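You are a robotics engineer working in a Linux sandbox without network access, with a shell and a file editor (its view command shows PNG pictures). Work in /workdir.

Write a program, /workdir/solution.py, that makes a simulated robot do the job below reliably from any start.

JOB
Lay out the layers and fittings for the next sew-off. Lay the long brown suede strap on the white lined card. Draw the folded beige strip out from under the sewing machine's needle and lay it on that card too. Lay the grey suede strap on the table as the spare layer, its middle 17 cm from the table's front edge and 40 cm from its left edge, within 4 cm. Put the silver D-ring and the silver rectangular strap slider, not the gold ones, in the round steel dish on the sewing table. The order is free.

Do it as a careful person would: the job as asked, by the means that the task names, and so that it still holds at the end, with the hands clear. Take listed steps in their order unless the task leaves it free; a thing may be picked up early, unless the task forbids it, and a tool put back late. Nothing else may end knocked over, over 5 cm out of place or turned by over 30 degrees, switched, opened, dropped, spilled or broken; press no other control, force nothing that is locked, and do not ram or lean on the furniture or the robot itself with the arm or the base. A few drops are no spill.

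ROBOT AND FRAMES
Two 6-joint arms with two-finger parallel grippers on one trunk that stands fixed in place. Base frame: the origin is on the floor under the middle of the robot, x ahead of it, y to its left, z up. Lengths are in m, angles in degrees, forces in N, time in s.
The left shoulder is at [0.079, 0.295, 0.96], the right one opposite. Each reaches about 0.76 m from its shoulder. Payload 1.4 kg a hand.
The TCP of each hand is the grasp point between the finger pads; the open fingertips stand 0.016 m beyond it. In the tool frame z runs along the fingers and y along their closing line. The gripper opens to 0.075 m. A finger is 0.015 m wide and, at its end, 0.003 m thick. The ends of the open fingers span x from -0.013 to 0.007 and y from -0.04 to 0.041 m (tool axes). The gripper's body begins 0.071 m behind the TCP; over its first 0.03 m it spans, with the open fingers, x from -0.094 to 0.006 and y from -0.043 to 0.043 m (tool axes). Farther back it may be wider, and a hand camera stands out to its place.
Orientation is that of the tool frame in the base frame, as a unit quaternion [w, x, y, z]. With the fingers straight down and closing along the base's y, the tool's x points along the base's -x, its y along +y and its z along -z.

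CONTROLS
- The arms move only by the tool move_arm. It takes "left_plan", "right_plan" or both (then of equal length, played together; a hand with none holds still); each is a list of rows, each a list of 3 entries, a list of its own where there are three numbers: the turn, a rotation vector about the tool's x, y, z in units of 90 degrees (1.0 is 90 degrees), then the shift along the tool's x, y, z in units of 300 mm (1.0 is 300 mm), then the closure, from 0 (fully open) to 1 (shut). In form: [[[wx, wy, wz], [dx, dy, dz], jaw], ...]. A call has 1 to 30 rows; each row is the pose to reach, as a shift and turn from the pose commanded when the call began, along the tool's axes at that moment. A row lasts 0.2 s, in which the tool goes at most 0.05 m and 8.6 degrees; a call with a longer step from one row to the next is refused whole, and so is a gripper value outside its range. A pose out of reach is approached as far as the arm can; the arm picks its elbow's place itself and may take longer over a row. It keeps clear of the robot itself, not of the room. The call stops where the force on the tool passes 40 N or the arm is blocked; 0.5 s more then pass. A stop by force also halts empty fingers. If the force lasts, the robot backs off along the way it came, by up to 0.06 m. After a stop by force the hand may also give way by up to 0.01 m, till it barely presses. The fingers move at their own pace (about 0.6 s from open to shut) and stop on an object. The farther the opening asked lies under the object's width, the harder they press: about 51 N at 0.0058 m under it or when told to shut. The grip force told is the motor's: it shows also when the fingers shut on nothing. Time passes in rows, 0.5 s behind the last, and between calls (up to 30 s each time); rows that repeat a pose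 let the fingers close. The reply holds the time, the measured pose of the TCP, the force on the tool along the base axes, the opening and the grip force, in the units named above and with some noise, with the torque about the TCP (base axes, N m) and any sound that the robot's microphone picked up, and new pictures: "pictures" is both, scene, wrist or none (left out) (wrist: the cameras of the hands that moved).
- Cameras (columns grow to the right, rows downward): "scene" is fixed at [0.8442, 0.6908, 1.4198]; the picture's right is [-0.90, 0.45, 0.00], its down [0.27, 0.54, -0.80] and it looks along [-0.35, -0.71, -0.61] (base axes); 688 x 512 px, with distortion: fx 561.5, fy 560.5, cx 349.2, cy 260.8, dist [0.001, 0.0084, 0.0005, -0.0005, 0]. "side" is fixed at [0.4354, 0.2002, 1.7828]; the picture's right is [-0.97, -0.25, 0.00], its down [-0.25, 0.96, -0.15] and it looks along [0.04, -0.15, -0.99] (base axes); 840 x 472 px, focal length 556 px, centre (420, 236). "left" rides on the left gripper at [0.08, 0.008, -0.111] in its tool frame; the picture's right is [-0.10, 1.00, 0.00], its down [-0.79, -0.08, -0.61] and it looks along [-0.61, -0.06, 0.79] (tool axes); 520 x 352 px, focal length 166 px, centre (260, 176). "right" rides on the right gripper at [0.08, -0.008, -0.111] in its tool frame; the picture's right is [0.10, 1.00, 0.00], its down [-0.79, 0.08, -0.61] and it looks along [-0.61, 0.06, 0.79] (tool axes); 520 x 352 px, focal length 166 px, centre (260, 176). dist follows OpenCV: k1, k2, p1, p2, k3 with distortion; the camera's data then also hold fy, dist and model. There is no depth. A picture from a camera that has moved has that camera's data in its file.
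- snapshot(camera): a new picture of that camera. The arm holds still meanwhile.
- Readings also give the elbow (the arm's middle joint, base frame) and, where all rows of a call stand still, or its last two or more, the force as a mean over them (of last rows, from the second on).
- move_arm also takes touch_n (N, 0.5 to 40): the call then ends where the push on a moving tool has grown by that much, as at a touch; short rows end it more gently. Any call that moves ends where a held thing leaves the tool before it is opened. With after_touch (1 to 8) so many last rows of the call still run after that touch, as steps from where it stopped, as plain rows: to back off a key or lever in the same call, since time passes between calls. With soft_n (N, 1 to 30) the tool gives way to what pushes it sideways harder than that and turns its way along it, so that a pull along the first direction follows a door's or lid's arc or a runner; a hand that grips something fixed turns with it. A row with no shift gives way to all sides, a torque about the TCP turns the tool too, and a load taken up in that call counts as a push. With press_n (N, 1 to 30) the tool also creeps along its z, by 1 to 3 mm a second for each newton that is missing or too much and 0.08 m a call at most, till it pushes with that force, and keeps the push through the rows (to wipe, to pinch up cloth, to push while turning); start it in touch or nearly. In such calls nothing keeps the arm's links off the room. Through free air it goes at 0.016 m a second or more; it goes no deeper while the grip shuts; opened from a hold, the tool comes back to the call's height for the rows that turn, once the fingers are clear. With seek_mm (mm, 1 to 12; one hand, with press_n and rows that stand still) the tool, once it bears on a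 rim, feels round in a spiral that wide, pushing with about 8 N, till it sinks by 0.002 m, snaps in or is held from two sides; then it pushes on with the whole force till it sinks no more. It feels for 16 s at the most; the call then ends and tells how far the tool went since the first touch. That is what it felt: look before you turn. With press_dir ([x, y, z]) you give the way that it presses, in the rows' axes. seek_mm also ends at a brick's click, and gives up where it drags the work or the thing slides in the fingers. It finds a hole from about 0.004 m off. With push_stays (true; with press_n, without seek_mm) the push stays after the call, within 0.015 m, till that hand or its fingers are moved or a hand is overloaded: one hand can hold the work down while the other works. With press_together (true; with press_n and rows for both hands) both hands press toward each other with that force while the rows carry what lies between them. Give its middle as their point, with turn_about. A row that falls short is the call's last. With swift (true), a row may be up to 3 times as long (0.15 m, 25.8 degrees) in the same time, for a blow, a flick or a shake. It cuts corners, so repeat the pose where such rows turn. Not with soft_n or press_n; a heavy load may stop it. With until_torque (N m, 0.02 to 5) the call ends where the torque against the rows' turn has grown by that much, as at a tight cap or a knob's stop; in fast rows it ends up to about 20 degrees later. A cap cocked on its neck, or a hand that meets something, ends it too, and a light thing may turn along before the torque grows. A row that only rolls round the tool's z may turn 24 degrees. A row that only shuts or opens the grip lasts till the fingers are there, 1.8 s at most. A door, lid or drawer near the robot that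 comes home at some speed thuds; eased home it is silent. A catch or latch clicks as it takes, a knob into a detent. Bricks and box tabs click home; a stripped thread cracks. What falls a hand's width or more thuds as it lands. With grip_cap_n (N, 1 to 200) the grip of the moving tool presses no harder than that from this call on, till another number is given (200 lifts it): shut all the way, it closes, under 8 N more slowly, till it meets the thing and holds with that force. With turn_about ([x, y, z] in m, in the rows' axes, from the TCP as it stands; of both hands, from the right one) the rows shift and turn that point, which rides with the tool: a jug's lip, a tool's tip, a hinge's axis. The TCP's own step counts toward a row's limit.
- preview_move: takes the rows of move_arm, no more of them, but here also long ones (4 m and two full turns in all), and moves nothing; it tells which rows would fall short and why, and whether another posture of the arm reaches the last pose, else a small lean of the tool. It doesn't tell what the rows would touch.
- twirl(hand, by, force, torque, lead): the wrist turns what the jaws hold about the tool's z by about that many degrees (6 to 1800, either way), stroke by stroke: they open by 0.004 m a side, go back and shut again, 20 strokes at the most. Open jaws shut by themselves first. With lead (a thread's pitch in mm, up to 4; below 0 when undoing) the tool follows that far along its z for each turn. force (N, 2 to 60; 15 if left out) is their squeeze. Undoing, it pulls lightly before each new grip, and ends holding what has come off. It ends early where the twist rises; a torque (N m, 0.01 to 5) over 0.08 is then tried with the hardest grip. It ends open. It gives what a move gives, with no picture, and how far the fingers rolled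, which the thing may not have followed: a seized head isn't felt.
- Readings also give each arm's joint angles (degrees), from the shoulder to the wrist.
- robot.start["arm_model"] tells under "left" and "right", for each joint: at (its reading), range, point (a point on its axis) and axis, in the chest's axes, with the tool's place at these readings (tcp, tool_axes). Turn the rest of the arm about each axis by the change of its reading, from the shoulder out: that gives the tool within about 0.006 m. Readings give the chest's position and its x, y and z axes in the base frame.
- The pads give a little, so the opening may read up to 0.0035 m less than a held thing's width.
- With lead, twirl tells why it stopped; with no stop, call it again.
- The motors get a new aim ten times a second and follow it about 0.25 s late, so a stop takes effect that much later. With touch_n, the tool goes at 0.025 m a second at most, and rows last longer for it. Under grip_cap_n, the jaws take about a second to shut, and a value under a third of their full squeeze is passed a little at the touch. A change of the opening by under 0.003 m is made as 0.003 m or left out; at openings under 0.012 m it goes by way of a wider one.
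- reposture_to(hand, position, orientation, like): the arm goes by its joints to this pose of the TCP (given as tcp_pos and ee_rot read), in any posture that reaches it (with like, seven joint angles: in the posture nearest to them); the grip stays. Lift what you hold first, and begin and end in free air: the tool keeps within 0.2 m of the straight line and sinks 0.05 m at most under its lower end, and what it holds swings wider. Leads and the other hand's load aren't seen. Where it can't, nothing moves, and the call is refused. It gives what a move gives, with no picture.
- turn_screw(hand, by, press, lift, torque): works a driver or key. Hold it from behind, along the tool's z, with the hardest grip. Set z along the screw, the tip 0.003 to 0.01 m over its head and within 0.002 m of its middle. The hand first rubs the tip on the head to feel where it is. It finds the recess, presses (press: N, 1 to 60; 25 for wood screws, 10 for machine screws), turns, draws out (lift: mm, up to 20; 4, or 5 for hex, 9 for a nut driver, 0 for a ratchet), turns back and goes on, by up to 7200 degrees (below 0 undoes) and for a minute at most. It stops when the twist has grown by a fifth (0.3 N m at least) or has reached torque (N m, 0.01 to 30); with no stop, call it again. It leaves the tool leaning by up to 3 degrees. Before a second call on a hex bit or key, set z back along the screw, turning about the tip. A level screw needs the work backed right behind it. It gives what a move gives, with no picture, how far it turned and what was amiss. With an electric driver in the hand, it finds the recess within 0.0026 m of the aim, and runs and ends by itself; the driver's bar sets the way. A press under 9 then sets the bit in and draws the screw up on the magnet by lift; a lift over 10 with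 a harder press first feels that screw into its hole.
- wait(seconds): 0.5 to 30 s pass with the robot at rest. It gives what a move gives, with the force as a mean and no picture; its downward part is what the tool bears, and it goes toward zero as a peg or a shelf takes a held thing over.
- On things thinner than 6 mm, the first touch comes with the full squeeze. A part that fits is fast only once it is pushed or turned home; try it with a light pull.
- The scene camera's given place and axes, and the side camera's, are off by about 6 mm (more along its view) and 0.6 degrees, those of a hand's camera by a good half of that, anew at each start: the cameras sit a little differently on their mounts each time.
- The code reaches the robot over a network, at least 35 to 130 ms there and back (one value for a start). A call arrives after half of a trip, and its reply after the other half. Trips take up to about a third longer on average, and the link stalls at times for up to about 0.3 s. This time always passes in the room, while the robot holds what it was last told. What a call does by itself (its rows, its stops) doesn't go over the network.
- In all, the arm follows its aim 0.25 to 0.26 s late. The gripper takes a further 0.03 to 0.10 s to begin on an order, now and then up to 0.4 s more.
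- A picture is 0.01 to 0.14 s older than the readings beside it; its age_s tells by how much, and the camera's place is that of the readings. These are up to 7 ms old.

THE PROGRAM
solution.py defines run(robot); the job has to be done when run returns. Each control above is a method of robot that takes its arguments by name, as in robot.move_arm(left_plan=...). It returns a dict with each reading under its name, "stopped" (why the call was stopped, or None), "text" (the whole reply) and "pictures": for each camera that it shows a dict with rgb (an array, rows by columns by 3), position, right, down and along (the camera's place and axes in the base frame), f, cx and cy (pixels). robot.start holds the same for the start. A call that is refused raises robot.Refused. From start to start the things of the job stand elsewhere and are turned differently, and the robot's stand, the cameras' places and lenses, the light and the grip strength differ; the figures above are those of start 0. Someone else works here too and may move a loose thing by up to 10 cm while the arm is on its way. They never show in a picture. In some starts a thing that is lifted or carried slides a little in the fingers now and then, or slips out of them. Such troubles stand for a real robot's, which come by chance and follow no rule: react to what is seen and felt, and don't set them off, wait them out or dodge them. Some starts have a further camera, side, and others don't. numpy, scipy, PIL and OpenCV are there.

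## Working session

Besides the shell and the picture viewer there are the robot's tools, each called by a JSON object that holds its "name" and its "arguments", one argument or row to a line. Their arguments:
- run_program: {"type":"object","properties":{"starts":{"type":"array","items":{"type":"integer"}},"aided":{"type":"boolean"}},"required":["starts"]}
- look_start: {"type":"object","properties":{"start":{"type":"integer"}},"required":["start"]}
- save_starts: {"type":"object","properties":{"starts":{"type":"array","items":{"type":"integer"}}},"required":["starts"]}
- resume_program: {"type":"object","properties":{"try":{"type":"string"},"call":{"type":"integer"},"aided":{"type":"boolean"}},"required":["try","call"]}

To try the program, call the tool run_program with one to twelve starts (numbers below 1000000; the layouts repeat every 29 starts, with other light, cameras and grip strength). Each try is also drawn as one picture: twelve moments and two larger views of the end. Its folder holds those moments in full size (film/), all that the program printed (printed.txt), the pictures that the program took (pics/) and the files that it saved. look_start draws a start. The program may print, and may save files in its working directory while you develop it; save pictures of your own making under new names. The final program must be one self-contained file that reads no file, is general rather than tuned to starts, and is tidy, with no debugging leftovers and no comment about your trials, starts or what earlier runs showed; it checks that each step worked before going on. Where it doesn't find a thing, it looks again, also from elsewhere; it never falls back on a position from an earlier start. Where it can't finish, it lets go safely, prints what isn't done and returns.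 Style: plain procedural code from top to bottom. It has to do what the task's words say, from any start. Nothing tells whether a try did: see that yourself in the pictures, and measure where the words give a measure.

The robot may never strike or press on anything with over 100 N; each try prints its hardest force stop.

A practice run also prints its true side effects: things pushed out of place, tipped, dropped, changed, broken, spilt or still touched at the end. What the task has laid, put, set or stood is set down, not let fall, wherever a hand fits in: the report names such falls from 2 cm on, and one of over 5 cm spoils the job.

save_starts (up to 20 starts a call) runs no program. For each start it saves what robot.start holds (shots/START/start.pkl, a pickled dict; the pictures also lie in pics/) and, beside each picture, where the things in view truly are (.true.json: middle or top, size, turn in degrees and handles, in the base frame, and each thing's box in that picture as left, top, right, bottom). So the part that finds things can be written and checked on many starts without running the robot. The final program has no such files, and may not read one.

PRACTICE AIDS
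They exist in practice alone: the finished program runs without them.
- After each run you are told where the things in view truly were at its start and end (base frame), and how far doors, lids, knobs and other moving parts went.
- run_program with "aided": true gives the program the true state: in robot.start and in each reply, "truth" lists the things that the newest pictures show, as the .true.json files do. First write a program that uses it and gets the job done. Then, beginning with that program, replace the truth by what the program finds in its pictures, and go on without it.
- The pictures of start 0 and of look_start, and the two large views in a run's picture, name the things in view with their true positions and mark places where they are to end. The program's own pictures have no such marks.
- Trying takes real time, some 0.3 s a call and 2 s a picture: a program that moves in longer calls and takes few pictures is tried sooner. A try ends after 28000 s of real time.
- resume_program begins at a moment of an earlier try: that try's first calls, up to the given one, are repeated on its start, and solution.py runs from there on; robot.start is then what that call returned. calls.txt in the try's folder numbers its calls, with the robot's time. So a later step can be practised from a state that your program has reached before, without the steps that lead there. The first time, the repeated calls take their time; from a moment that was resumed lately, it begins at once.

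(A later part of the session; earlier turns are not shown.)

```bash
cd /workdir && cat dev/p5_plan.py dev/p6_job.py
```

```text
# ---------------------------------------------------------------- choosing how to pinch and where to lay

def footprint_distance(world, name, xy):
    """Distance of points from a thing's outline."""
    if name == DISH:
        return np.linalg.norm(xy - world[DISH][:2], axis=-1) - DISH_RADIUS
    return box_distance(to_local(world[name], xy), np.array(SIZE[name]) / 2)


def things_besides(world, name):
    return [other for other in SIZE if other != name and other in world]


def free_room(world, name, middles, yaw):
    """How far a thing would lie from other things and from the table's edge, with its middle at each spot."""
    grid = np.stack(np.meshgrid(np.linspace(-0.5, 0.5, 9), [-0.5, 0, 0.5]), -1).reshape(-1, 1, 2)
    points = middles + to_base(np.array([0, 0, yaw]), grid * SIZE[name])
    distances = [footprint_distance(world, other, points) for other in things_besides(world, name)]
    return np.min([inside_table(world[TABLE], points), *distances], (0, 1))


def goal_of(world, name):
    """Where a thing is to lie: its place, the height there, and how much its direction matters."""
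    table = world[TABLE]
    if name in FITTINGS:
        place = np.append(world[DISH][:2] + (0.022 if name == RING else -0.022) * axes_of(table)[1], 0)
        return {"place": place, "z": TABLE_Z + DISH_FLOOR, "aligned": 0}
    if name == GREY:
        shifts = np.transpose(grid_of(*[np.arange(-3, 4) * 0.006] * 2))
        middles = to_base(table, SPARE_SPOT + shifts)
        merits = np.minimum(free_room(world, GREY, middles, table[2]), 0.012) - 0.5 * np.linalg.norm(shifts, axis=1)
        return {"place": np.append(middles[merits.argmax()], table[2]), "z": TABLE_Z, "aligned": 1}
    side = np.copysign(1, to_local(world[CARD], world[BROWN])[1]) if BROWN in world else 1
    place = np.append(to_base(world[CARD], (0, side * (0.013 if name == BROWN else -0.015))), world[CARD][2])
    return {"place": place, "z": TABLE_Z + TOP[CARD], "aligned": 4}


def choice(choices, costs):
    return {key: values[costs.argmin()] for key, values in dict(choices, cost=costs).items()}


def pinch_choices(world, hand, name):
    """Ways to pinch a thing that lies on the table: a fitting by its sides, a layer across its width."""
    place, fitting = world[name], name in FITTINGS
    if fitting:
        turns, skews, offsets, tilts = grid_of(np.arange(4) * 90 * DEG, np.arange(-30, 31, 15) * DEG, [0.0], TILTS)
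    else:
        turns, skews, offsets, tilts = grid_of([0, np.pi], np.arange(-15, 16, 15) * DEG, np.arange(-2, 3) * 0.02, TILTS)
    tools = hand_axes(place[2] + turns + skews, tilts)
    tips = at_height(to_base(place, np.c_[offsets, 0 * offsets]), TABLE_Z)
    widths = np.abs(np.c_[np.sin(turns + skews), np.cos(turns + skews)]) @ (SIZE[name] if fitting else (0.015, SIZE[name][1]))
    gaps = np.minimum(widths + 0.022, FULL_GAP)
    costs = pose_costs(world, hand, tips, tools, gaps.mean()) + 2.5 * np.abs(skews) + 20 * np.abs(offsets) + 2 * (tilts - 5 * DEG) ** 2
    swept = tips[:, :2] + (np.linspace(-0.5, 0.5, 9)[:, None] * (gaps + 0.006))[..., None] * tools[:, :2, 1]
    costs += 100 * np.maximum(0.008 - inside_table(world[TABLE], swept).min(0), 0)
    for other in things_besides(world, name):
        if other != DISH:
            costs += np.clip(0.016 - footprint_distance(world, other, swept).min(0), 0, 0.02) * (60 if other == CARD else 150)
    return {"cost": costs, "tip": tips, "tool": tools, "tilt": tilts, "gap": gaps, "offset": offsets * np.cos(turns), "sag": 0 * gaps}


def draw_path(world, tips, headings, tilts):
    """Poses for pinching the strip's end on the machine's bed and drawing it out toward the table's front."""
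    back = np.append(-axes_of(world[MACHINE])[0], 0)
    return [(tips + drawn * back + lifted * UP, hand_axes(headings, tilts - righted * DEG))
            for drawn, lifted, righted in ((0, 0, 0), (0.035, 0.018, 0), (0.075, 0.02, 3), (0.15, 0.03, 14))]


def draw_choices(world, hand):
    """Ways to pinch the strip's end, with the fingers nearly level so that the hand clears the machine's head."""
    skews, tilts, depths = grid_of(np.arange(-40, 41, 5) * DEG, np.arange(54, 71, 2) * DEG, [0.013, 0.016, 0.019])
    tips, headings = at_height(to_base(world["strip end"], np.c_[depths, 0 * depths]), BED_Z + 0.005), world[MACHINE][2] + skews
    poses = draw_path(world, tips, headings, tilts)
    costs = 2.5 * np.abs(skews) + 50 * (0.019 - depths) + 2 * np.abs(tilts - 62 * DEG) + pose_costs(world, hand, *poses[0], 0.062)
    costs += 0.3 * sum(pose_costs(world, hand, *pose, 0.01) for pose in poses[1:])
    return {"cost": costs, "tip": tips, "tool": poses[0][1], "tilt": tilts, "heading": headings, "gap": 0.062 + 0 * tilts,
            "offset": depths + 0.003 - SIZE[STRIP][0] / 2, "sag": 0.012 + 0 * tilts}


def lay_choices(world, hand, goal, offset=0.0, sag=0.0):
    """Ways to lay a thing that is held so far ahead of its middle and hangs so far below the fingertips."""
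    turns, tilts, leans = grid_of(np.arange(0, 360, 15) * DEG, TILTS, np.array([-12, 0, 12]) * DEG)
    headings = goal["place"][2] + turns
    tools = hand_axes(headings, tilts, leans)
    tips = at_height(goal["place"][:2] + offset * np.c_[np.cos(headings), np.sin(headings)], goal["z"] + sag)
    costs = pose_costs(world, hand, tips, tools, 0.03) + 4 * np.abs(leans) + goal["aligned"] * np.abs(np.sin(turns))
    return {"cost": costs, "tip": tips, "tool": tools, "tilt": tilts, "heading": headings}


def plan_lay(world, hand, goal, pinch):
    """The best way to lay what this pinch holds, keeping it as level as it lay."""
    lays = lay_choices(world, hand, goal, pinch["offset"], pinch["sag"])
    swings = np.linalg.norm(turn_vector(lays["tool"] @ pose_of(world, hand)[1].T), axis=1)
    return choice(lays, lays["cost"] + 3 * np.abs(lays["tilt"] - pinch["tilt"]) + 0.1 * swings)


def plan_pinch(world, name, hands=HANDS):
    """The best hand and pinch; one that can't go on to the thing's goal is taken only for want of another."""
    plans = []
    for hand in hands:
        drawn = name == STRIP and STRIP not in world
        pinches = draw_choices(world, hand) if drawn else pinch_choices(world, hand, name)
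        lays = lay_choices(world, hand, goal_of(world, name), np.median(pinches["offset"]), pinches["sag"][0])
        onward = np.minimum((lays["cost"] + 3 * np.abs(lays["tilt"] - pinches["tilt"][:, None])).min(1), 8)
        plans.append(dict(choice(pinches, pinches["cost"] + onward), hand=hand))
    pinch = min(plans, key=lambda plan: plan["cost"] + 0.2 * world["parked"][plan["hand"]])
    say("pinch", name, pinch["hand"], "cost %.1f tilt %d offset %.3f" % (pinch["cost"], pinch["tilt"] / DEG, pinch["offset"]), pinch.get("heading"))
    if not np.isfinite(pinch["cost"]):
        raise RuntimeError("no hand can get at the %s" % name)
    return pinch


def plan_stopover(world, hand, name, pinch):
    """A way to lay a held thing on a free spot of the table, as near to both arms as can be."""
    middles = to_base(world[TABLE], np.transpose(grid_of(np.arange(0.06, 0.21, 0.02), np.arange(-1.3, -0.1, 0.03))))
    middles = middles[free_room(world, name, middles, world[TABLE][2]) > 0.025]
    far = np.max([np.linalg.norm(middles - arm["point"][0, :2], axis=1) for arm in world["arms"].values()], 0)
    for middle in middles[far.argsort()[::3]]:
        lay = plan_lay(world, hand, {"place": np.append(middle, world[TABLE][2]), "z": TABLE_Z, "aligned": 4}, pinch)
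        if lay["cost"] < 3:
            return lay
    raise RuntimeError("there is no free spot for the %s" % name)


# ---------------------------------------------------------------- keeping track of the things

def find(world, picture, name, near=None):
    """The thing's place and score in this picture, or None if it doesn't show clearly."""
    if name in FITTINGS:
        found = find_fittings(world, picture, near).get(name)
    else:
        found = find_dish(world, picture, near) if name == DISH else find_sheet(world, picture, name, near)
    say("  find", picture["name"], name, found and (found["place"].round(3), round(found["score"], 2))) if near is not None else 0
    return found if found and found["score"] > LEAST_SCORE[name] else None


def update(world, picture, name, slack=0.0):
    """Note where a thing shows near its last place, if that is beyond the slack; tells whether it showed."""
    found = find(world, picture, name, world[name][:2]) if name in world else None
    if found and np.linalg.norm(found["place"][:2] - world[name][:2]) >= slack:
        world[name] = found["place"]
    return found is not None


def look_at(world, spot, distance, heading, tilt=0.0, hands=HANDS):
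    """A picture of a spot by the hand that gets there best, or None if none does."""
    plans = {hand: plan_look(world, hand, spot, distance, world[TABLE][2] + heading * DEG, tilt * DEG) for hand in hands}
    hand = min(plans, key=lambda key: plans[key][0] + 0.7 * world["parked"][key])
    cost, tip, tool = plans[hand]
    if not np.isfinite(cost):
        return None
    travel(world, hand, tip, tool)
    set_gap(world, hand, FULL_GAP)
    return take_picture(world, hand)


def look_for(world, name):
    """Look for a thing on the table: from three sides where it was last, then all along the table's front."""
    spots = to_base(world[TABLE], [(0.17, -along) for along in np.arange(0.1, 1.4, 0.17)])
    if name in world:
        spots = [world[name][:2]] * 3 + sorted(spots, key=lambda spot: np.linalg.norm(spot - world[name][:2]))
    for count, spot in enumerate(spots):
        picture = look_at(world, at_height(spot, TABLE_Z), 0.22 if name in FITTINGS else 0.28, (0, 50, -50)[count % 3])
        found = picture and find(world, picture, name, spot)
        if found:
            world[name] = found["place"]
            return
        if picture and name in FITTINGS and name in seen_in_dish(world, picture):
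            return
    raise RuntimeError("the %s can't be found" % name)


def seen_in_dish(world, picture):
    """The names of the fittings that this picture shows in the dish; notes their places."""
    update(world, picture, DISH, 0.008)
    finds = find_fittings(world, picture, world[DISH][:2], in_dish=True)
    say("  in dish", {name: (found["place"].round(3), round(found["score"], 2)) for name, found in finds.items()})
    places = {name: found["place"] for name, found in finds.items() if found["score"] > LEAST_SCORE[name] - 0.1}
    world.update(places)
    return list(places)


def look_for_strip_end(world):
    """Find the strip's near end from two sides; at first sight it also tells where the machine stands."""
    spots = [world["strip end"]] if "strip end" in world else []
    spots += list(to_base(world[TABLE], [(0.35, -along) for along in np.arange(0.3, 1.2, 0.2)]))
    for spot in spots:
        pictures = [look_at(world, at_height(spot, BED_Z), 0.27, heading, 20) for heading in (-15, 15)]
        pictures = [picture for picture in pictures if picture]
        found = pictures and find_strip_end(world, pictures, spot[:2])
        say("strip end", found and (found["place"], found["score"], to_local(world[TABLE], found["place"])))
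        if found and found["score"] > LEAST_SCORE[MACHINE]:
            world["strip end"] = found["place"]
            if not world["strip moved"]:
                world[MACHINE] = found["place"]
            return
    raise RuntimeError("the %s can't be found on the machine" % STRIP)


def survey(world):
    """Find the table, look over its front half with both hands, calibrate, and find the things."""
    shots = world["reading"]["pictures"]
    for names in (["scene"], shots, shots):
        pictures = [develop(world, name, shots[name]) for name in names]
        world[TABLE] = find_table(world, pictures)
    note_best(world, [picture for picture in pictures if picture["name"] not in HANDS], DISH)
    for hand, inward in zip(HANDS, (-1, 1)):
        foot = to_local(world[TABLE], world["arms"][hand]["point"][0])
        for back, across, distance, heading, tilt in SURVEY:
            spot = at_height(to_base(world[TABLE], (back, foot[1] + inward * across)), TABLE_Z)
            pictures.append(look_at(world, spot, distance, heading * inward, tilt, [hand]))
    park(world, "right")
    pictures += [take_picture(world, name) for name in shots if name not in HANDS]
    pictures = [picture for picture in pictures if picture]
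    miss = calibrate(world, pictures)
    say("miss", miss, len(pictures))
    for name in (DISH, RING, SLIDER):
        note_best(world, pictures, name)
    world["offcuts"] = find_offcuts(world, pictures)
    found = find_strip_end(world, pictures)
    say("strip end", found["place"], found["score"], to_local(world[TABLE], found["place"]))
    if found["score"] > LEAST_SCORE[MACHINE]:
        world[MACHINE] = world["strip end"] = found["place"]


def note_best(world, pictures, name):
    """Note the place at which most of these pictures show a thing, from the one that shows it best."""
    finds = [found for found in (find(world, picture, name) for picture in pictures) if found]

    def support(found):
        return found["score"] + sum(other["score"] - 0.5 for other in finds if np.linalg.norm(other["place"][:2] - found["place"][:2]) < 0.015)

    say(name, [(found["place"][:2].round(3).tolist(), round(found["score"], 2)) for found in finds])
    if finds:
        world[name] = max(finds, key=support)["place"]


def is_in_place(world, name):
    """Whether a thing, where it was last seen, lies as the job asks."""
    if name not in world or DESTINATION[name] not in world:
        return False
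    local = to_local(world[DESTINATION[name]], world[name])
    if name == GREY:
        return np.linalg.norm(local - SPARE_SPOT) < 0.03
    return np.linalg.norm(local) < DISH_RADIUS - 0.015 if name in FITTINGS else (np.abs(local) < (0.03, 0.026)).all()


def inspect(world, name, picture):
    """See from this picture, or else from elsewhere, where a thing and what it is to lie on are now."""
    if name in FITTINGS:
        if not (picture and name in seen_in_dish(world, picture)):
            look_for(world, name)
        return
    for thing in (name,) if name == GREY else (name, CARD):
        if not (picture and update(world, picture, thing, 0.015 * (thing == CARD))):
            look_for(world, thing)


# ---------------------------------------------------------------- moving the things

def grip(world, name, pinch):
    """Come down round the thing, shut the fingers and check that they hold it."""
    hand = pinch["hand"]
    slide(world, hand, pinch["tip"] + 0.014 * UP, pinch["tool"], 0.012)
    settle(world, hand, pinch["tip"] + 0.014 * UP, pinch["tool"], 0.004)
    if touch_down(world, hand, pinch["tip"], pinch["tool"], 0.009) > 0.01:
        raise RuntimeError("the fingers met something beside the %s" % name)
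    set_gap(world, hand, 0)
    say("gap", gap_of(world, hand), world["reading"][hand + "_finger_force"], (pose_of(world, hand)[0] - pinch["tip"]).round(4))
    if not holds(world, hand):
        raise RuntimeError("the fingers missed the %s" % name)
    ahead = np.append(pinch["tool"][[1, 0], 1] * [1, -1], 0) @ pinch["tool"]
    radius = 0.006 if name in FITTINGS else 0.015
    spread = np.linspace(-1, 1, 7) * (SIZE[name][0] / 2 - radius) - pinch["offset"]
    world["load"] = [np.append(TIP + along * ahead + radius * UP @ pinch["tool"], radius) for along in spread]
    world["pinch"] = pinch


def holds(world, hand):
    return world["jaw"][hand] == 1 and gap_of(world, hand) > 0.001


def pick_up(world, name):
    """Bring a hand over the thing and look, till it lies where the pinch is planned; pinch and lift it."""
    for _ in range(5):
        pinch, planned = plan_pinch(world, name), world[name]
        hand = pinch["hand"]
        travel(world, hand, pinch["tip"] + 0.055 * UP, pinch["tool"], within=0.008)
        set_gap(world, hand, FULL_GAP)
        picture = take_picture(world, hand)
        for other in FITTINGS:
            if other != name and other in world and footprint_distance(world, other, planned[:2]) < 0.08:
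                update(world, picture, other)
        if not update(world, picture, name):
            look_for(world, name)
        elif np.linalg.norm(world[name][:2] - planned[:2]) < 0.015:
            pinch = plan_pinch(world, name, [hand])
            travel(world, hand, pinch["tip"] + 0.04 * UP, pinch["tool"], 0.04)
            set_gap(world, hand, pinch["gap"])
            grip(world, name, pinch)
            return slide(world, hand, pinch["tip"] + 0.028 * UP, pinch["tool"])
    raise RuntimeError("the %s doesn't stay put" % name)


def draw_out(world):
    """Pinch the strip's near end and draw it out from under the needle."""
    look_for_strip_end(world)
    pinch = plan_pinch(world, STRIP)
    hand, poses = pinch["hand"], draw_path(world, pinch["tip"], pinch["heading"], pinch["tilt"])
    travel(world, hand, *poses[2], 0.09, 0.006)
    set_gap(world, hand, pinch["gap"])
    world["strip moved"] = True
    grip(world, STRIP, pinch)
    for pose in poses[1:]:
        slide(world, hand, *pose, 0.008)


def check_destination(world, name, cameras):
    """Look whether the dish or the card is still where it was, with these cameras till one shows it."""
    if name != GREY:
        any(update(world, take_picture(world, camera), DESTINATION[name], 0.006 if camera in HANDS else 0.015) for camera in cameras)


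def carry(world, name):
    """Carry the held thing low to its goal, or to a free spot if this hand can't get there; gives the way to lay it."""
    pinch, fixed = world["pinch"], list(world["camera errors"])[::-1]
    hand = pinch["hand"]
    check_destination(world, name, fixed)
    for _ in range(4):
        goal = goal_of(world, name)
        lay = plan_lay(world, hand, goal, pinch)
        say("lay cost %.1f tilt %d heading %d" % (lay["cost"], lay["tilt"] / DEG, lay["heading"] / DEG))
        if not np.isfinite(lay["cost"]):
            break
        travel(world, hand, lay["tip"] + (0.045 if name in FITTINGS else 0.025) * UP, lay["tool"], 0.028, 0.008)
        check_destination(world, name, [hand] + fixed)
        if np.linalg.norm(goal_of(world, name)["place"][:2] - goal["place"][:2]) < 0.006:
            return lay
    return carry_aside(world, name)


def carry_aside(world, name):
    hand = world["pinch"]["hand"]
    lay = plan_stopover(world, hand, name, world["pinch"])
    travel(world, hand, lay["tip"] + 0.025 * UP, lay["tool"], 0.028, 0.008)
    return lay


def set_down(world, name, lay):
    """Lower the held thing till it rests, let go of it and draw the hand clear."""
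    hand = world["pinch"]["hand"]
    nudge(world, hand, lay["tip"] + 0.016 * UP, lay["tool"])
    touch_down(world, hand, lay["tip"], lay["tool"], 0.005)
    if not holds(world, hand):
        raise RuntimeError("the %s slipped out of the fingers" % name)
    slide(world, hand, pose_of(world, hand)[0] + 0.003 * UP, lay["tool"])
    say("release", gap_of(world, hand), (pose_of(world, hand)[0] - lay["tip"]).round(4))
    set_gap(world, hand, gap_of(world, hand) + (0.014 if name in FITTINGS else 0.052))
    note_dropped(world, name)
    back_off(world, hand, 0.07)
    set_gap(world, hand, FULL_GAP)


def note_dropped(world, name):
    """The held thing has left the hand; note where to look for it."""
    tip, tool = pose_of(world, world["pinch"]["hand"])
    heading = np.arctan2(-tool[0, 1], tool[1, 1])
    if name == STRIP and STRIP not in world and to_local(world[MACHINE], tip)[0] > -0.07:
        world["strip end"] = np.append(tip[:2], world[MACHINE][2])
    else:
        world[name] = np.append(to_base(np.append(tip[:2], heading), (-world["pinch"]["offset"], 0)), heading)
    world["load"] = []


def transfer(world, name):
    """Move one thing to its goal and see where it has come to lie."""
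    for needed in (DESTINATION[name], name):
        if needed not in world and needed != STRIP:
            look_for(world, needed)
    if name in world:
        pick_up(world, name)
    else:
        draw_out(world)
    set_down(world, name, carry(world, name))
    inspect(world, name, look_at(world, at_height(world[name], TABLE_Z), 0.22, 0))


def recover(world, name):
    """After a mishap, put down what is still held, or note where it fell, and draw the hand clear."""
    if world["load"] and holds(world, world["pinch"]["hand"]):
        return set_down(world, name, carry_aside(world, name))
    fell = bool(world["load"])
    if fell:
        note_dropped(world, name)
    for hand in HANDS:
        if not world["parked"][hand]:
            back_off(world, hand, 0.06)
    if fell and name in world:
        look_for(world, name)


def attempt(action, *arguments):
    """Do a step; tells whether it went without a mishap."""
    try:
        action(*arguments)
    except RuntimeError as mishap:
        print("Mishap: %s." % mishap)
        return False
    return True


def run(robot):
    start = robot.start
    world = {"robot": robot, "reading": start, "arms": {hand: read_arm(start, hand) for hand in HANDS},
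             "camera errors": {name: np.zeros(6) for name in start["pictures"] if name not in HANDS},
             "jaw": dict.fromkeys(HANDS, 0.0), "parked": dict.fromkeys(HANDS, False), "load": [], "strip moved": False}
    world["command"] = {hand: read_pose(world, hand) for hand in HANDS}
    DEV["world"] = world
    survey(world)
    for name in DESTINATION:
        for _ in range(4):
            if is_in_place(world, name):
                break
            say("=====", name)
            if not attempt(transfer, world, name):
                attempt(recover, world, name)
    say("===== final")
    for group, heading in ((FITTINGS, 0), ((BROWN, STRIP), 0), ((GREY,), 0)):
        picture = look_at(world, at_height(world[group[0]], TABLE_Z), 0.25, heading)
        for name in group:
            attempt(inspect, world, name, picture)
    for hand in HANDS:
        park(world, hand)
    missing = [name for name in DESTINATION if not is_in_place(world, name)]
    print("Not done: %s." % ", ".join(missing) if missing else "All is laid out.")
```

{"name": "run_program", "arguments": {
  "starts": [29,32]
}}

```text
start 29: the program ran to its end; ended at 332 s after 225 calls; force stops 0; side effects: none; picture: runs/008_start29/film.png
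truly, at the start (base frame, m): suede strap middle [0.5, 0.21, 0.761], its own corners [[0.424, 0.227, 0.763], [0.427, 0.182, 0.761], [0.576, 0.193, 0.761], [0.573, 0.238, 0.763]], 100% lying open; job card middle [0.551, 0.086, 0.76], turned -1.0 degrees; folded suede strip middle [0.752, -0.049, 0.83], its own corners [[0.807, -0.031, 0.859], [0.807, -0.068, 0.859], [0.805, -0.069, 0.861], [0.805, -0.031, 0.861]], 45% lying open; suede strap middle [0.48, 0.399, 0.761], its own corners [[0.408, 0.427, 0.763], [0.404, 0.382, 0.761], [0.553, 0.371, 0.761], [0.557, 0.415, 0.763]], 100% lying open; sewing table front top [0.46, -0.15, 0.76], turned -90.0 degrees; D-ring middle [0.382, -0.021, 0.762], turned 131.0 degrees; fittings dish middle [0.466, -0.144, 0.781], turned 1.0 degrees; strap slider middle [0.467, 0.015, 0.762], turned 148.0 degrees
truly, at the end (base frame, m): suede strap middle [0.559, 0.102, 0.766], its own corners [[0.487, 0.129, 0.762], [0.484, 0.085, 0.761], [0.633, 0.077, 0.766], [0.635, 0.121, 0.77]], 100% lying open; job card middle [0.556, 0.088, 0.76], turned -1.0 degrees; folded suede strip middle [0.548, 0.076, 0.773], its own corners [[0.601, 0.09, 0.807], [0.603, 0.053, 0.799], [0.601, 0.053, 0.8], [0.6, 0.09, 0.809]], 44% lying open; suede strap middle [0.496, 0.215, 0.767], its own corners [[0.422, 0.237, 0.761], [0.422, 0.192, 0.761], [0.571, 0.192, 0.77], [0.571, 0.237, 0.769]], 99% lying open; sewing table front top [0.46, -0.15, 0.76], turned -90.0 degrees; D-ring middle [0.466, -0.127, 0.776], turned 120.0 degrees; fittings dish middle [0.466, -0.144, 0.781], turned 1.0 degrees; strap slider middle [0.467, 0.015, 0.762], turned 148.0 degrees; stitch length dial middle [0.702, -0.272, 0.972], turned to 200.0 degrees (shut 0.0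, open 250.0)
truly, parts that move: stitch length dial turns from 0 (shut) to 250 (open) degrees: 200 at the start, 200 to 200 on the way, 200 at the end; leather clip jaw turns from 0 (shut) to 28 (open) degrees: -0 at the start, -0 to -0 on the way, -0 at the end; slide plate slides from 0 (shut) to 50 (open) mm: 0 at the start, 0 to 0 on the way, 0 at the end; thread tension dial turns from 0 (shut) to 240 (open) degrees: -0 at the start, -0 to -0 on the way, 0 at the end; needle bar slides from -24 (shut) to 10 (open) mm: -0 at the start, -0 to -0 on the way, -0 at the end; presser foot slides from 0 (shut) to 12 (open) mm: 11.4 at the start, 11.4 to 11.7 on the way, 11.7 at the end; thread take-up lever turns from -25 (shut) to 60 (open) degrees: 0 at the start, 0 to 0 on the way, 0 at the end; zigzag slider slides from 0 (shut) to 36 (open) mm: 0 at the start, 0 to 0 on the way, 0 at the end
Mishap: the right hand can't reach its pose.
Mishap: the right hand can't reach its pose.
Mishap: the right hand can't reach its pose.
Mishap: the right hand can't reach its pose.
Mishap: the beige strip can't be found.
Mishap: the beige strip can't be found.
Not done: strap slider.

start 32: the program ran to its end; ended at 291 s after 202 calls; force stops 0; side effects: none; picture: runs/008_start32/film.png
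truly, at the start (base frame, m): suede strap middle [0.45, 0.21, 0.761], its own corners [[0.374, 0.227, 0.763], [0.377, 0.182, 0.761], [0.526, 0.193, 0.761], [0.523, 0.238, 0.763]], 100% lying open; job card middle [0.425, -0.006, 0.76], turned -53.0 degrees; folded suede strip middle [0.702, -0.05, 0.83], its own corners [[0.757, -0.031, 0.859], [0.757, -0.069, 0.859], [0.755, -0.069, 0.861], [0.755, -0.032, 0.861]], 45% lying open; suede strap middle [0.431, 0.399, 0.761], its own corners [[0.358, 0.427, 0.763], [0.354, 0.382, 0.761], [0.503, 0.37, 0.761], [0.507, 0.415, 0.763]], 100% lying open; sewing table front top [0.41, -0.15, 0.76], turned -90.0 degrees; D-ring middle [0.344, -0.162, 0.762], turned -164.0 degrees; fittings dish middle [0.488, -0.346, 0.781], turned 83.0 degrees; strap slider middle [0.429, -0.225, 0.762], turned -70.0 degrees; stitch length dial middle [0.652, -0.272, 0.972], turned to 200.0 degrees (shut 0.0, open 250.0); zigzag slider middle [0.651, -0.15, 1.001], slid to 0.0 (shut 0.0, open 0.036); reverse button middle [0.655, -0.272, 0.917], slid to -0.0 (shut 0.0, open 0.007); power switch middle [0.655, -0.282, 0.882], slid to 0.02 (shut 0.0, open 0.02); drop feed knob middle [0.643, -0.255, 0.832], turned to 0.0 degrees (shut 0.0, open 90.0); bobbin winder latch middle [0.679, -0.274, 1.051], slid to 0.0 (shut 0.0, open 0.008); thread tension dial middle [0.66, -0.088, 0.926], turned to -0.0 degrees (shut 0.0, open 240.0); sewing machine middle [0.705, -0.154, 0.925], turned -90.0 degrees
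truly, at the end (base frame, m): suede strap middle [0.446, 0.004, 0.767], its own corners [[0.481, 0.073, 0.767], [0.437, 0.081, 0.766], [0.411, -0.065, 0.761], [0.455, -0.073, 0.764]], 100% lying open; job card middle [0.428, -0.009, 0.76], turned -53.0 degrees; folded suede strip middle [0.412, -0.025, 0.774], its own corners [[0.449, -0.064, 0.807], [0.418, -0.084, 0.798], [0.421, -0.081, 0.803], [0.452, -0.061, 0.81]], 45% lying open; suede strap middle [0.448, 0.213, 0.767], its own corners [[0.374, 0.234, 0.762], [0.375, 0.189, 0.761], [0.523, 0.191, 0.77], [0.522, 0.236, 0.77]], 98% lying open; sewing table front top [0.41, -0.15, 0.76], turned -90.0 degrees; D-ring middle [0.49, -0.32, 0.776], turned -158.0 degrees; fittings dish middle [0.488, -0.346, 0.781], turned 83.0 degrees; strap slider middle [0.491, -0.378, 0.776], turned -89.0 degrees; thread tension dial middle [0.66, -0.088, 0.926], turned to 0.0 degrees (shut 0.0, open 240.0); needle bar middle [0.7, -0.052, 0.884], slid to -0.0 (shut -0.024, open 0.01); presser foot middle [0.709, -0.048, 0.863], slid to 0.0117 (shut 0.0, open 0.012); zigzag slider middle [0.651, -0.15, 1.001], slid to 0.0 (shut 0.0, open 0.036); slide plate middle [0.699, -0.005, 0.821], slid to 0.0 (shut 0.0, open 0.05); sewing machine middle [0.705, -0.154, 0.925], turned -90.0 degrees; drop feed knob middle [0.643, -0.255, 0.832], turned to 0.0 degrees (shut 0.0, open 90.0); presser foot lever middle [0.754, -0.049, 0.934], turned to 82.8 degrees (shut 0.0, open 85.0)
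truly, parts that move: stitch length dial turns from 0 (shut) to 250 (open) degrees: 200 at the start, 200 to 200 on the way, 200 at the end; zigzag slider slides from 0 (shut) to 36 (open) mm: 0 at the start, 0 to 0 on the way, 0 at the end; reverse button slides from 0 (shut) to 7 (open) mm: -0 at the start, -0 to -0 on the way, -0 at the end; power switch slides from 0 (shut) to 20 (open) mm: 20 at the start, 20 to 20 on the way, 20 at the end; drop feed knob turns from 0 (shut) to 90 (open) degrees: 0 at the start, 0 to 0 on the way, 0 at the end; bobbin winder latch slides from 0 (shut) to 8 (open) mm: 0 at the start, 0 to 0 on the way, 0 at the end; thread tension dial turns from 0 (shut) to 240 (open) degrees: -0 at the start, -0 to -0 on the way, 0 at the end; hand wheel turns from 0 (shut) to 360 (open) degrees: -0 at the start, -0.1 to -0 on the way, -0.1 at the end
Mishap: the right hand doesn't get to its pose.
Mishap: the right hand doesn't get to its pose.
e "solution.py", line 934, in look_at
    travel(world, hand, tip, tool)
    ~~~~~~^^^^^^^^^^^^^^^^^^^^^^^^
  File "solution.py", line 739, in travel
    settle(world, hand, tip, tool, within)
    ~~~~~~^^^^^^^^^^^^^^^^^^^^^^^^^^^^^^^^
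  File "solution.py", line 729, in settle
    raise RuntimeError("the %s hand doesn't get to its pose" % hand)
RuntimeError: the right hand doesn't get to its pose
```

View /workdir/runs/008_start29/film.png

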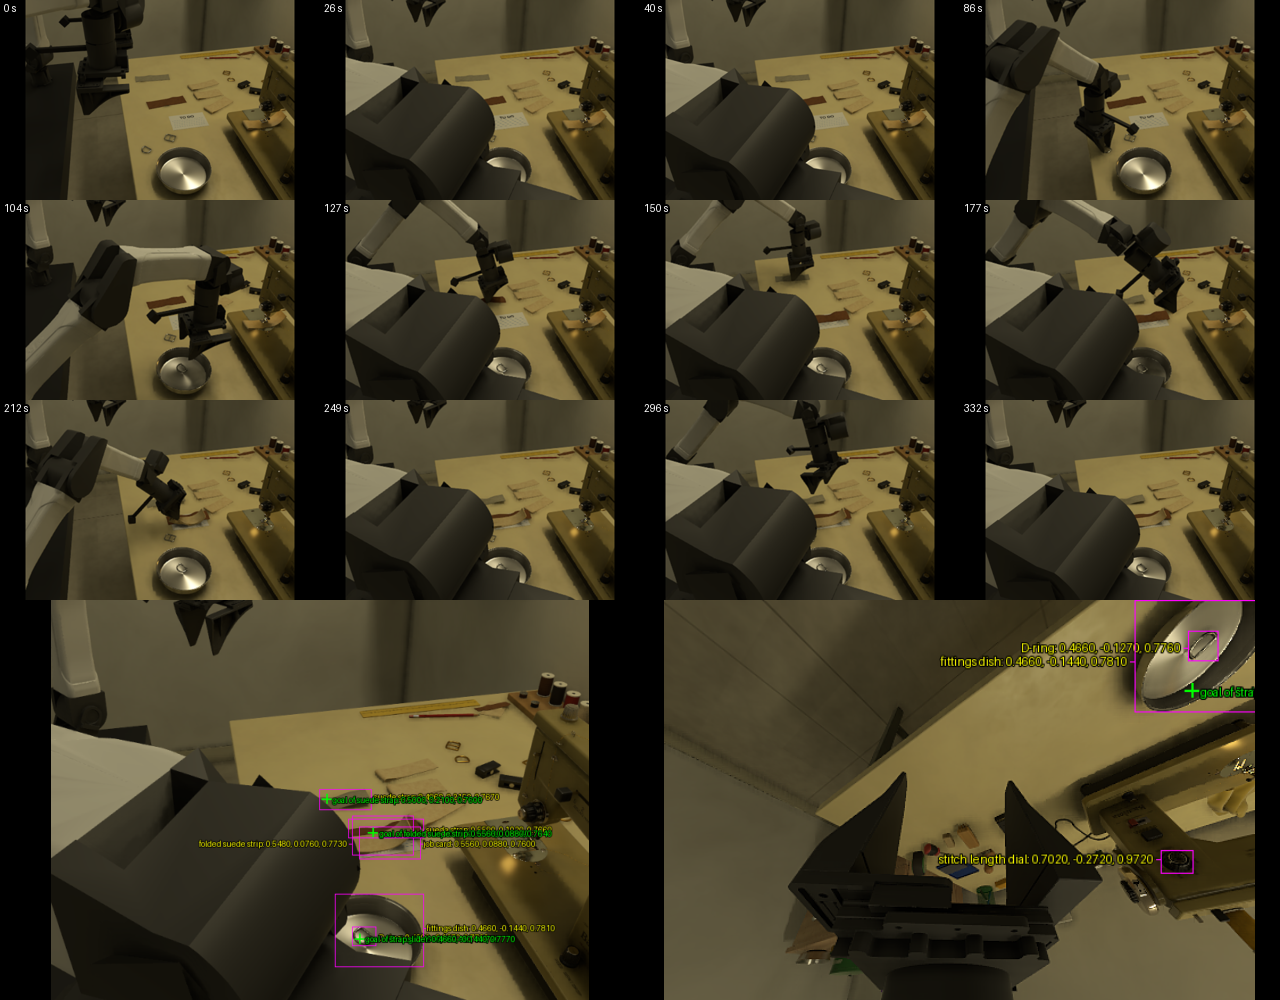

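```bash
cd /workdir && cat runs/008_start29/say.txt | cut -c1-260
```

```text
1 dish [([0.47, -0.159], 0.87), ([0.47, -0.141], 0.97)]
26 miss 0.370084707440158 16
26 dish [([0.469, -0.143], 0.88), ([0.472, -0.143], 0.65), ([0.469, -0.149], 0.68), ([0.469, -0.146], 0.97), ([0.503, -0.746], 0.56), ([0.376, 0.58], 0.56), ([0.443, -0.854], 0.63), ([0.478, -0.152], 0.81), ([0.466, -0.152], 0.77), ([0.469, -0.143], 0.86), ([0
26 D-ring [([0.386, -0.019], 0.71), ([0.386, -0.021], 0.75), ([0.387, -0.022], 0.75), ([0.466, 0.018], 0.7), ([0.386, -0.023], 0.82), ([0.388, -0.023], 0.56), ([0.475, 0.015], 0.61), ([0.386, -0.021], 0.86), ([0.387, -0.022], 0.74)]
26 strap slider [([0.473, 0.018], 0.66), ([0.473, 0.015], 0.82), ([0.474, 0.013], 0.79), ([0.474, 0.014], 0.72), ([0.477, 0.012], 0.8), ([0.473, 0.016], 0.85), ([0.474, 0.016], 0.82), ([0.473, 0.015], 0.83)]
26 strip end [ 0.6946 -0.0487 -0.0031] 0.574258831989435 [ 0.362 -0.662]
26 ===== D-ring
26 pinch D-ring right cost 0.0 tilt 5 offset 0.000 None
29   find right strap slider (array([0.472, 0.021, 2.589]), 0.84)
29   find right D-ring (array([ 0.384, -0.017,  2.275]), 0.81)
29 pinch D-ring right cost 0.0 tilt 5 offset 0.000 None
37 touch [0.0001 0.0008 0.0024] 2
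38 gap 0.0238 51.1 [ 0.0001 -0.0001  0.0025]
40   find side dish (array([ 0.471, -0.147, -0.082]), 0.71)
40 lay cost 0.0 tilt 5 heading 119
42   find right dish (array([ 0.471, -0.147, -0.134]), 0.66)
48 touch [-0.0012 -0.0007  0.0006] 1
49 release 0.0238 [-0.002  -0.0005  0.0014]
54   find right dish (array([ 0.471, -0.147, -0.055]), 0.84)
54   in dish {'D-ring': (array([ 0.47 , -0.129,  2.981]), 0.55)}
54 ===== strap slider
54 pinch strap slider right cost 0.0 tilt 10 offset -0.000 None
54 PRINT Mishap: the right hand can't reach its pose.
55 ===== strap slider
55 pinch strap slider right cost 0.0 tilt 10 offset -0.000 None
55 PRINT Mishap: the right hand can't reach its pose.
55 ===== strap slider
55 pinch strap slider right cost 0.0 tilt 10 offset -0.000 None
55 PRINT Mishap: the right hand can't reach its pose.
55 ===== strap slider
55 pinch strap slider right cost 0.0 tilt 10 offset -0.000 None
55 PRINT Mishap: the right hand can't reach its pose.
55 ===== brown strap
55 pinch brown strap left cost 0.1 tilt 14 offset 0.000 None
58   find left brown strap (array([0.508, 0.209, 0.075]), np.float64(0.89))
58 pinch brown strap left cost 0.1 tilt 14 offset 0.000 None
66 touch [0.0003 0.0009 0.004 ] 2
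67 gap 0.0054 10.4 [ 0.0031 -0.0009  0.0046]
69   find side card (array([ 0.557,  0.086, -0.029]), np.float64(0.92))
69 lay cost 0.0 tilt 14 heading -1
71   find left card (array([ 0.557,  0.084, -0.029]), np.float64(0.51))
78 touch [ 0.0017 -0.0011  0.0038] 2
79 release 0.005 [ 0.0023 -0.0003  0.0098]
84   find left brown strap (array([ 0.566,  0.097, -0.029]), np.float64(0.86))
84   find left card (array([ 0.559,  0.084, -0.029]), np.float64(0.63))
84 ===== grey strap
84 pinch grey strap left cost 0.0 tilt 5 offset 0.000 None
86   find left grey strap (array([ 0.487,  0.4  , -0.082]), np.float64(0.92))
86 pinch grey strap left cost 0.0 tilt 5 offset 0.000 None
94 touch [ 0.0002 -0.0005  0.0036] 2
95 gap 0.0044 11.8 [ 0.004  -0.      0.0037]
96 lay cost 0.0 tilt 5 heading 0
103 touch [ 0.0009 -0.0002  0.0034] 2
104 release 0.004 [ 0.0008 -0.0002  0.0075]
109   find left grey strap (array([ 0.507,  0.214, -0.003]), np.float64(0.89))
109 ===== beige strip
113 strip end (array([ 0.7016, -0.0507, -0.0031]), np.float64(0.5995550695895716), array([ 0.369, -0.664]))
113 pinch beige strip right cost 1.4 tilt 62 offset -0.045 -0.09038138096245014
124 touch [0.0035 0.0015 0.0044] 2
125 gap 0.004 8.2 [0.0098 0.0027 0.0167]
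129   find side card (array([ 0.557,  0.086, -0.029]), np.float64(0.6))
129 lay cost 0.9 tilt 45 heading -1
131   find right card (array([0.557, 0.092, 0.023]), np.float64(0.36))
131 lay cost 0.9 tilt 45 heading 1
133   find right card (array([ 0.559,  0.088, -0.029]), np.float64(0.41))
143 touch [0.0044 0.0019 0.0074] 3
144 release 0.0038 [0.0042 0.0028 0.0128]
149   find right beige strip (array([ 0.545,  0.11 , -0.029]), np.float64(0.11))
151   find right beige strip (array([0.557, 0.082, 0.049]), np.float64(0.24))
153   find right beige strip (array([0.577, 0.102, 2.955]), np.float64(0.1))
156   find left beige strip (array([0.585, 0.102, 3.008]), np.float64(0.09))
158   find left beige strip (array([ 0.547,  0.108, -0.003]), np.float64(0.12))
160   find left beige strip (array([ 0.549,  0.11 , -0.003]), np.float64(0.13))
162   find left beige strip (array([ 0.444, -0.216,  2.039]), np.float64(0.06))
164   find left beige strip (array([0.693, 0.229, 0.206]), np.float64(0.01))
167   find right beige strip (array([ 0.48 , -0.156,  0.075]), np.float64(0.01))
170   find left beige strip (array([0.644, 0.314, 3.034]), np.float64(0.03))
173   find right beige strip (array([ 0.671, -0.651, -0.003]), np.float64(0.01))
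175   find right beige strip (array([ 0.695, -0.655,  3.008]), np.float64(0.1))
175 PRINT Mishap: the beige strip can't be found.
175 ===== final
177   find right dish (array([ 0.471, -0.147, -0.055]), 0.92)
177   in dish {'D-ring': (array([ 0.467, -0.127,  2.091]), 0.64)}
177   find right dish (array([ 0.471, -0.147, -0.055]), 0.92)
177   in dish {'D-ring': (array([ 0.467, -0.127,  2.091]), 0.64)}
179   find right strap slider (array([0.475, 0.017, 2.589]), 0.81)
181   find right brown strap (array([0.568, 0.117, 0.049]), np.float64(0.25))
183   find right brown strap (array([0.572, 0.119, 0.102]), np.float64(0.15))
185   find right brown strap (array([ 0.723, -0.072,  1.699]), np.float64(0.0))
188   find left brown strap (array([ 0.568,  0.099, -0.082]), np.float64(0.62))
188   find right card (array([ 0.551,  0.092, -0.082]), np.float64(0.02))
190   find left card (array([0.753, 0.217, 0.625]), np.float64(0.0))
192   find left card (array([ 0.436, -0.108,  2.615]), np.float64(0.02))
194   find left card (array([ 0.557,  0.088, -0.029]), np.float64(0.05))
196   find left card (array([ 0.561,  0.09 , -0.029]), np.float64(0.35))
196   find right beige strip (array([ 0.587,  0.112, -0.003]), np.float64(0.11))
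198   find left beige strip (array([ 0.567,  0.108, -0.003]), np.float64(0.08))
200   find left beige strip (array([ 0.547,  0.108, -0.003]), np.float64(0.13))
202   find left beige strip (array([0.585, 0.102, 2.955]), np.float64(0.09))
204   find left beige strip (array([ 0.547,  0.106, -0.003]), np.float64(0.16))
206   find left beige strip (array([ 0.549,  0.11 , -0.003]), np.float64(0.13))
208   find left beige strip (array([ 0.446, -0.216,  2.039]), np.float64(0.05))
210   find left beige strip (array([0.679, 0.221, 0.18 ]), np.float64(0.0))
213   find right beige strip (array([ 0.686, -0.187,  2.196]), np.float64(0.0))
216   find left beige strip (array([0.642, 0.314, 3.034]), np.float64(0.03))
219   find right beige strip (array([ 0.679, -0.669, -0.003]), np.float64(0.02))
221   find right beige strip (array([ 0.693, -0.653, -0.108]), np.float64(0.11))
221 PRINT Mishap: the beige strip can't be found.
224   find left grey strap (array([ 0.505,  0.214, -0.003]), np.float64(0.87))
226 PRINT Not done: strap slider.
226 cpu 70 real 501
```

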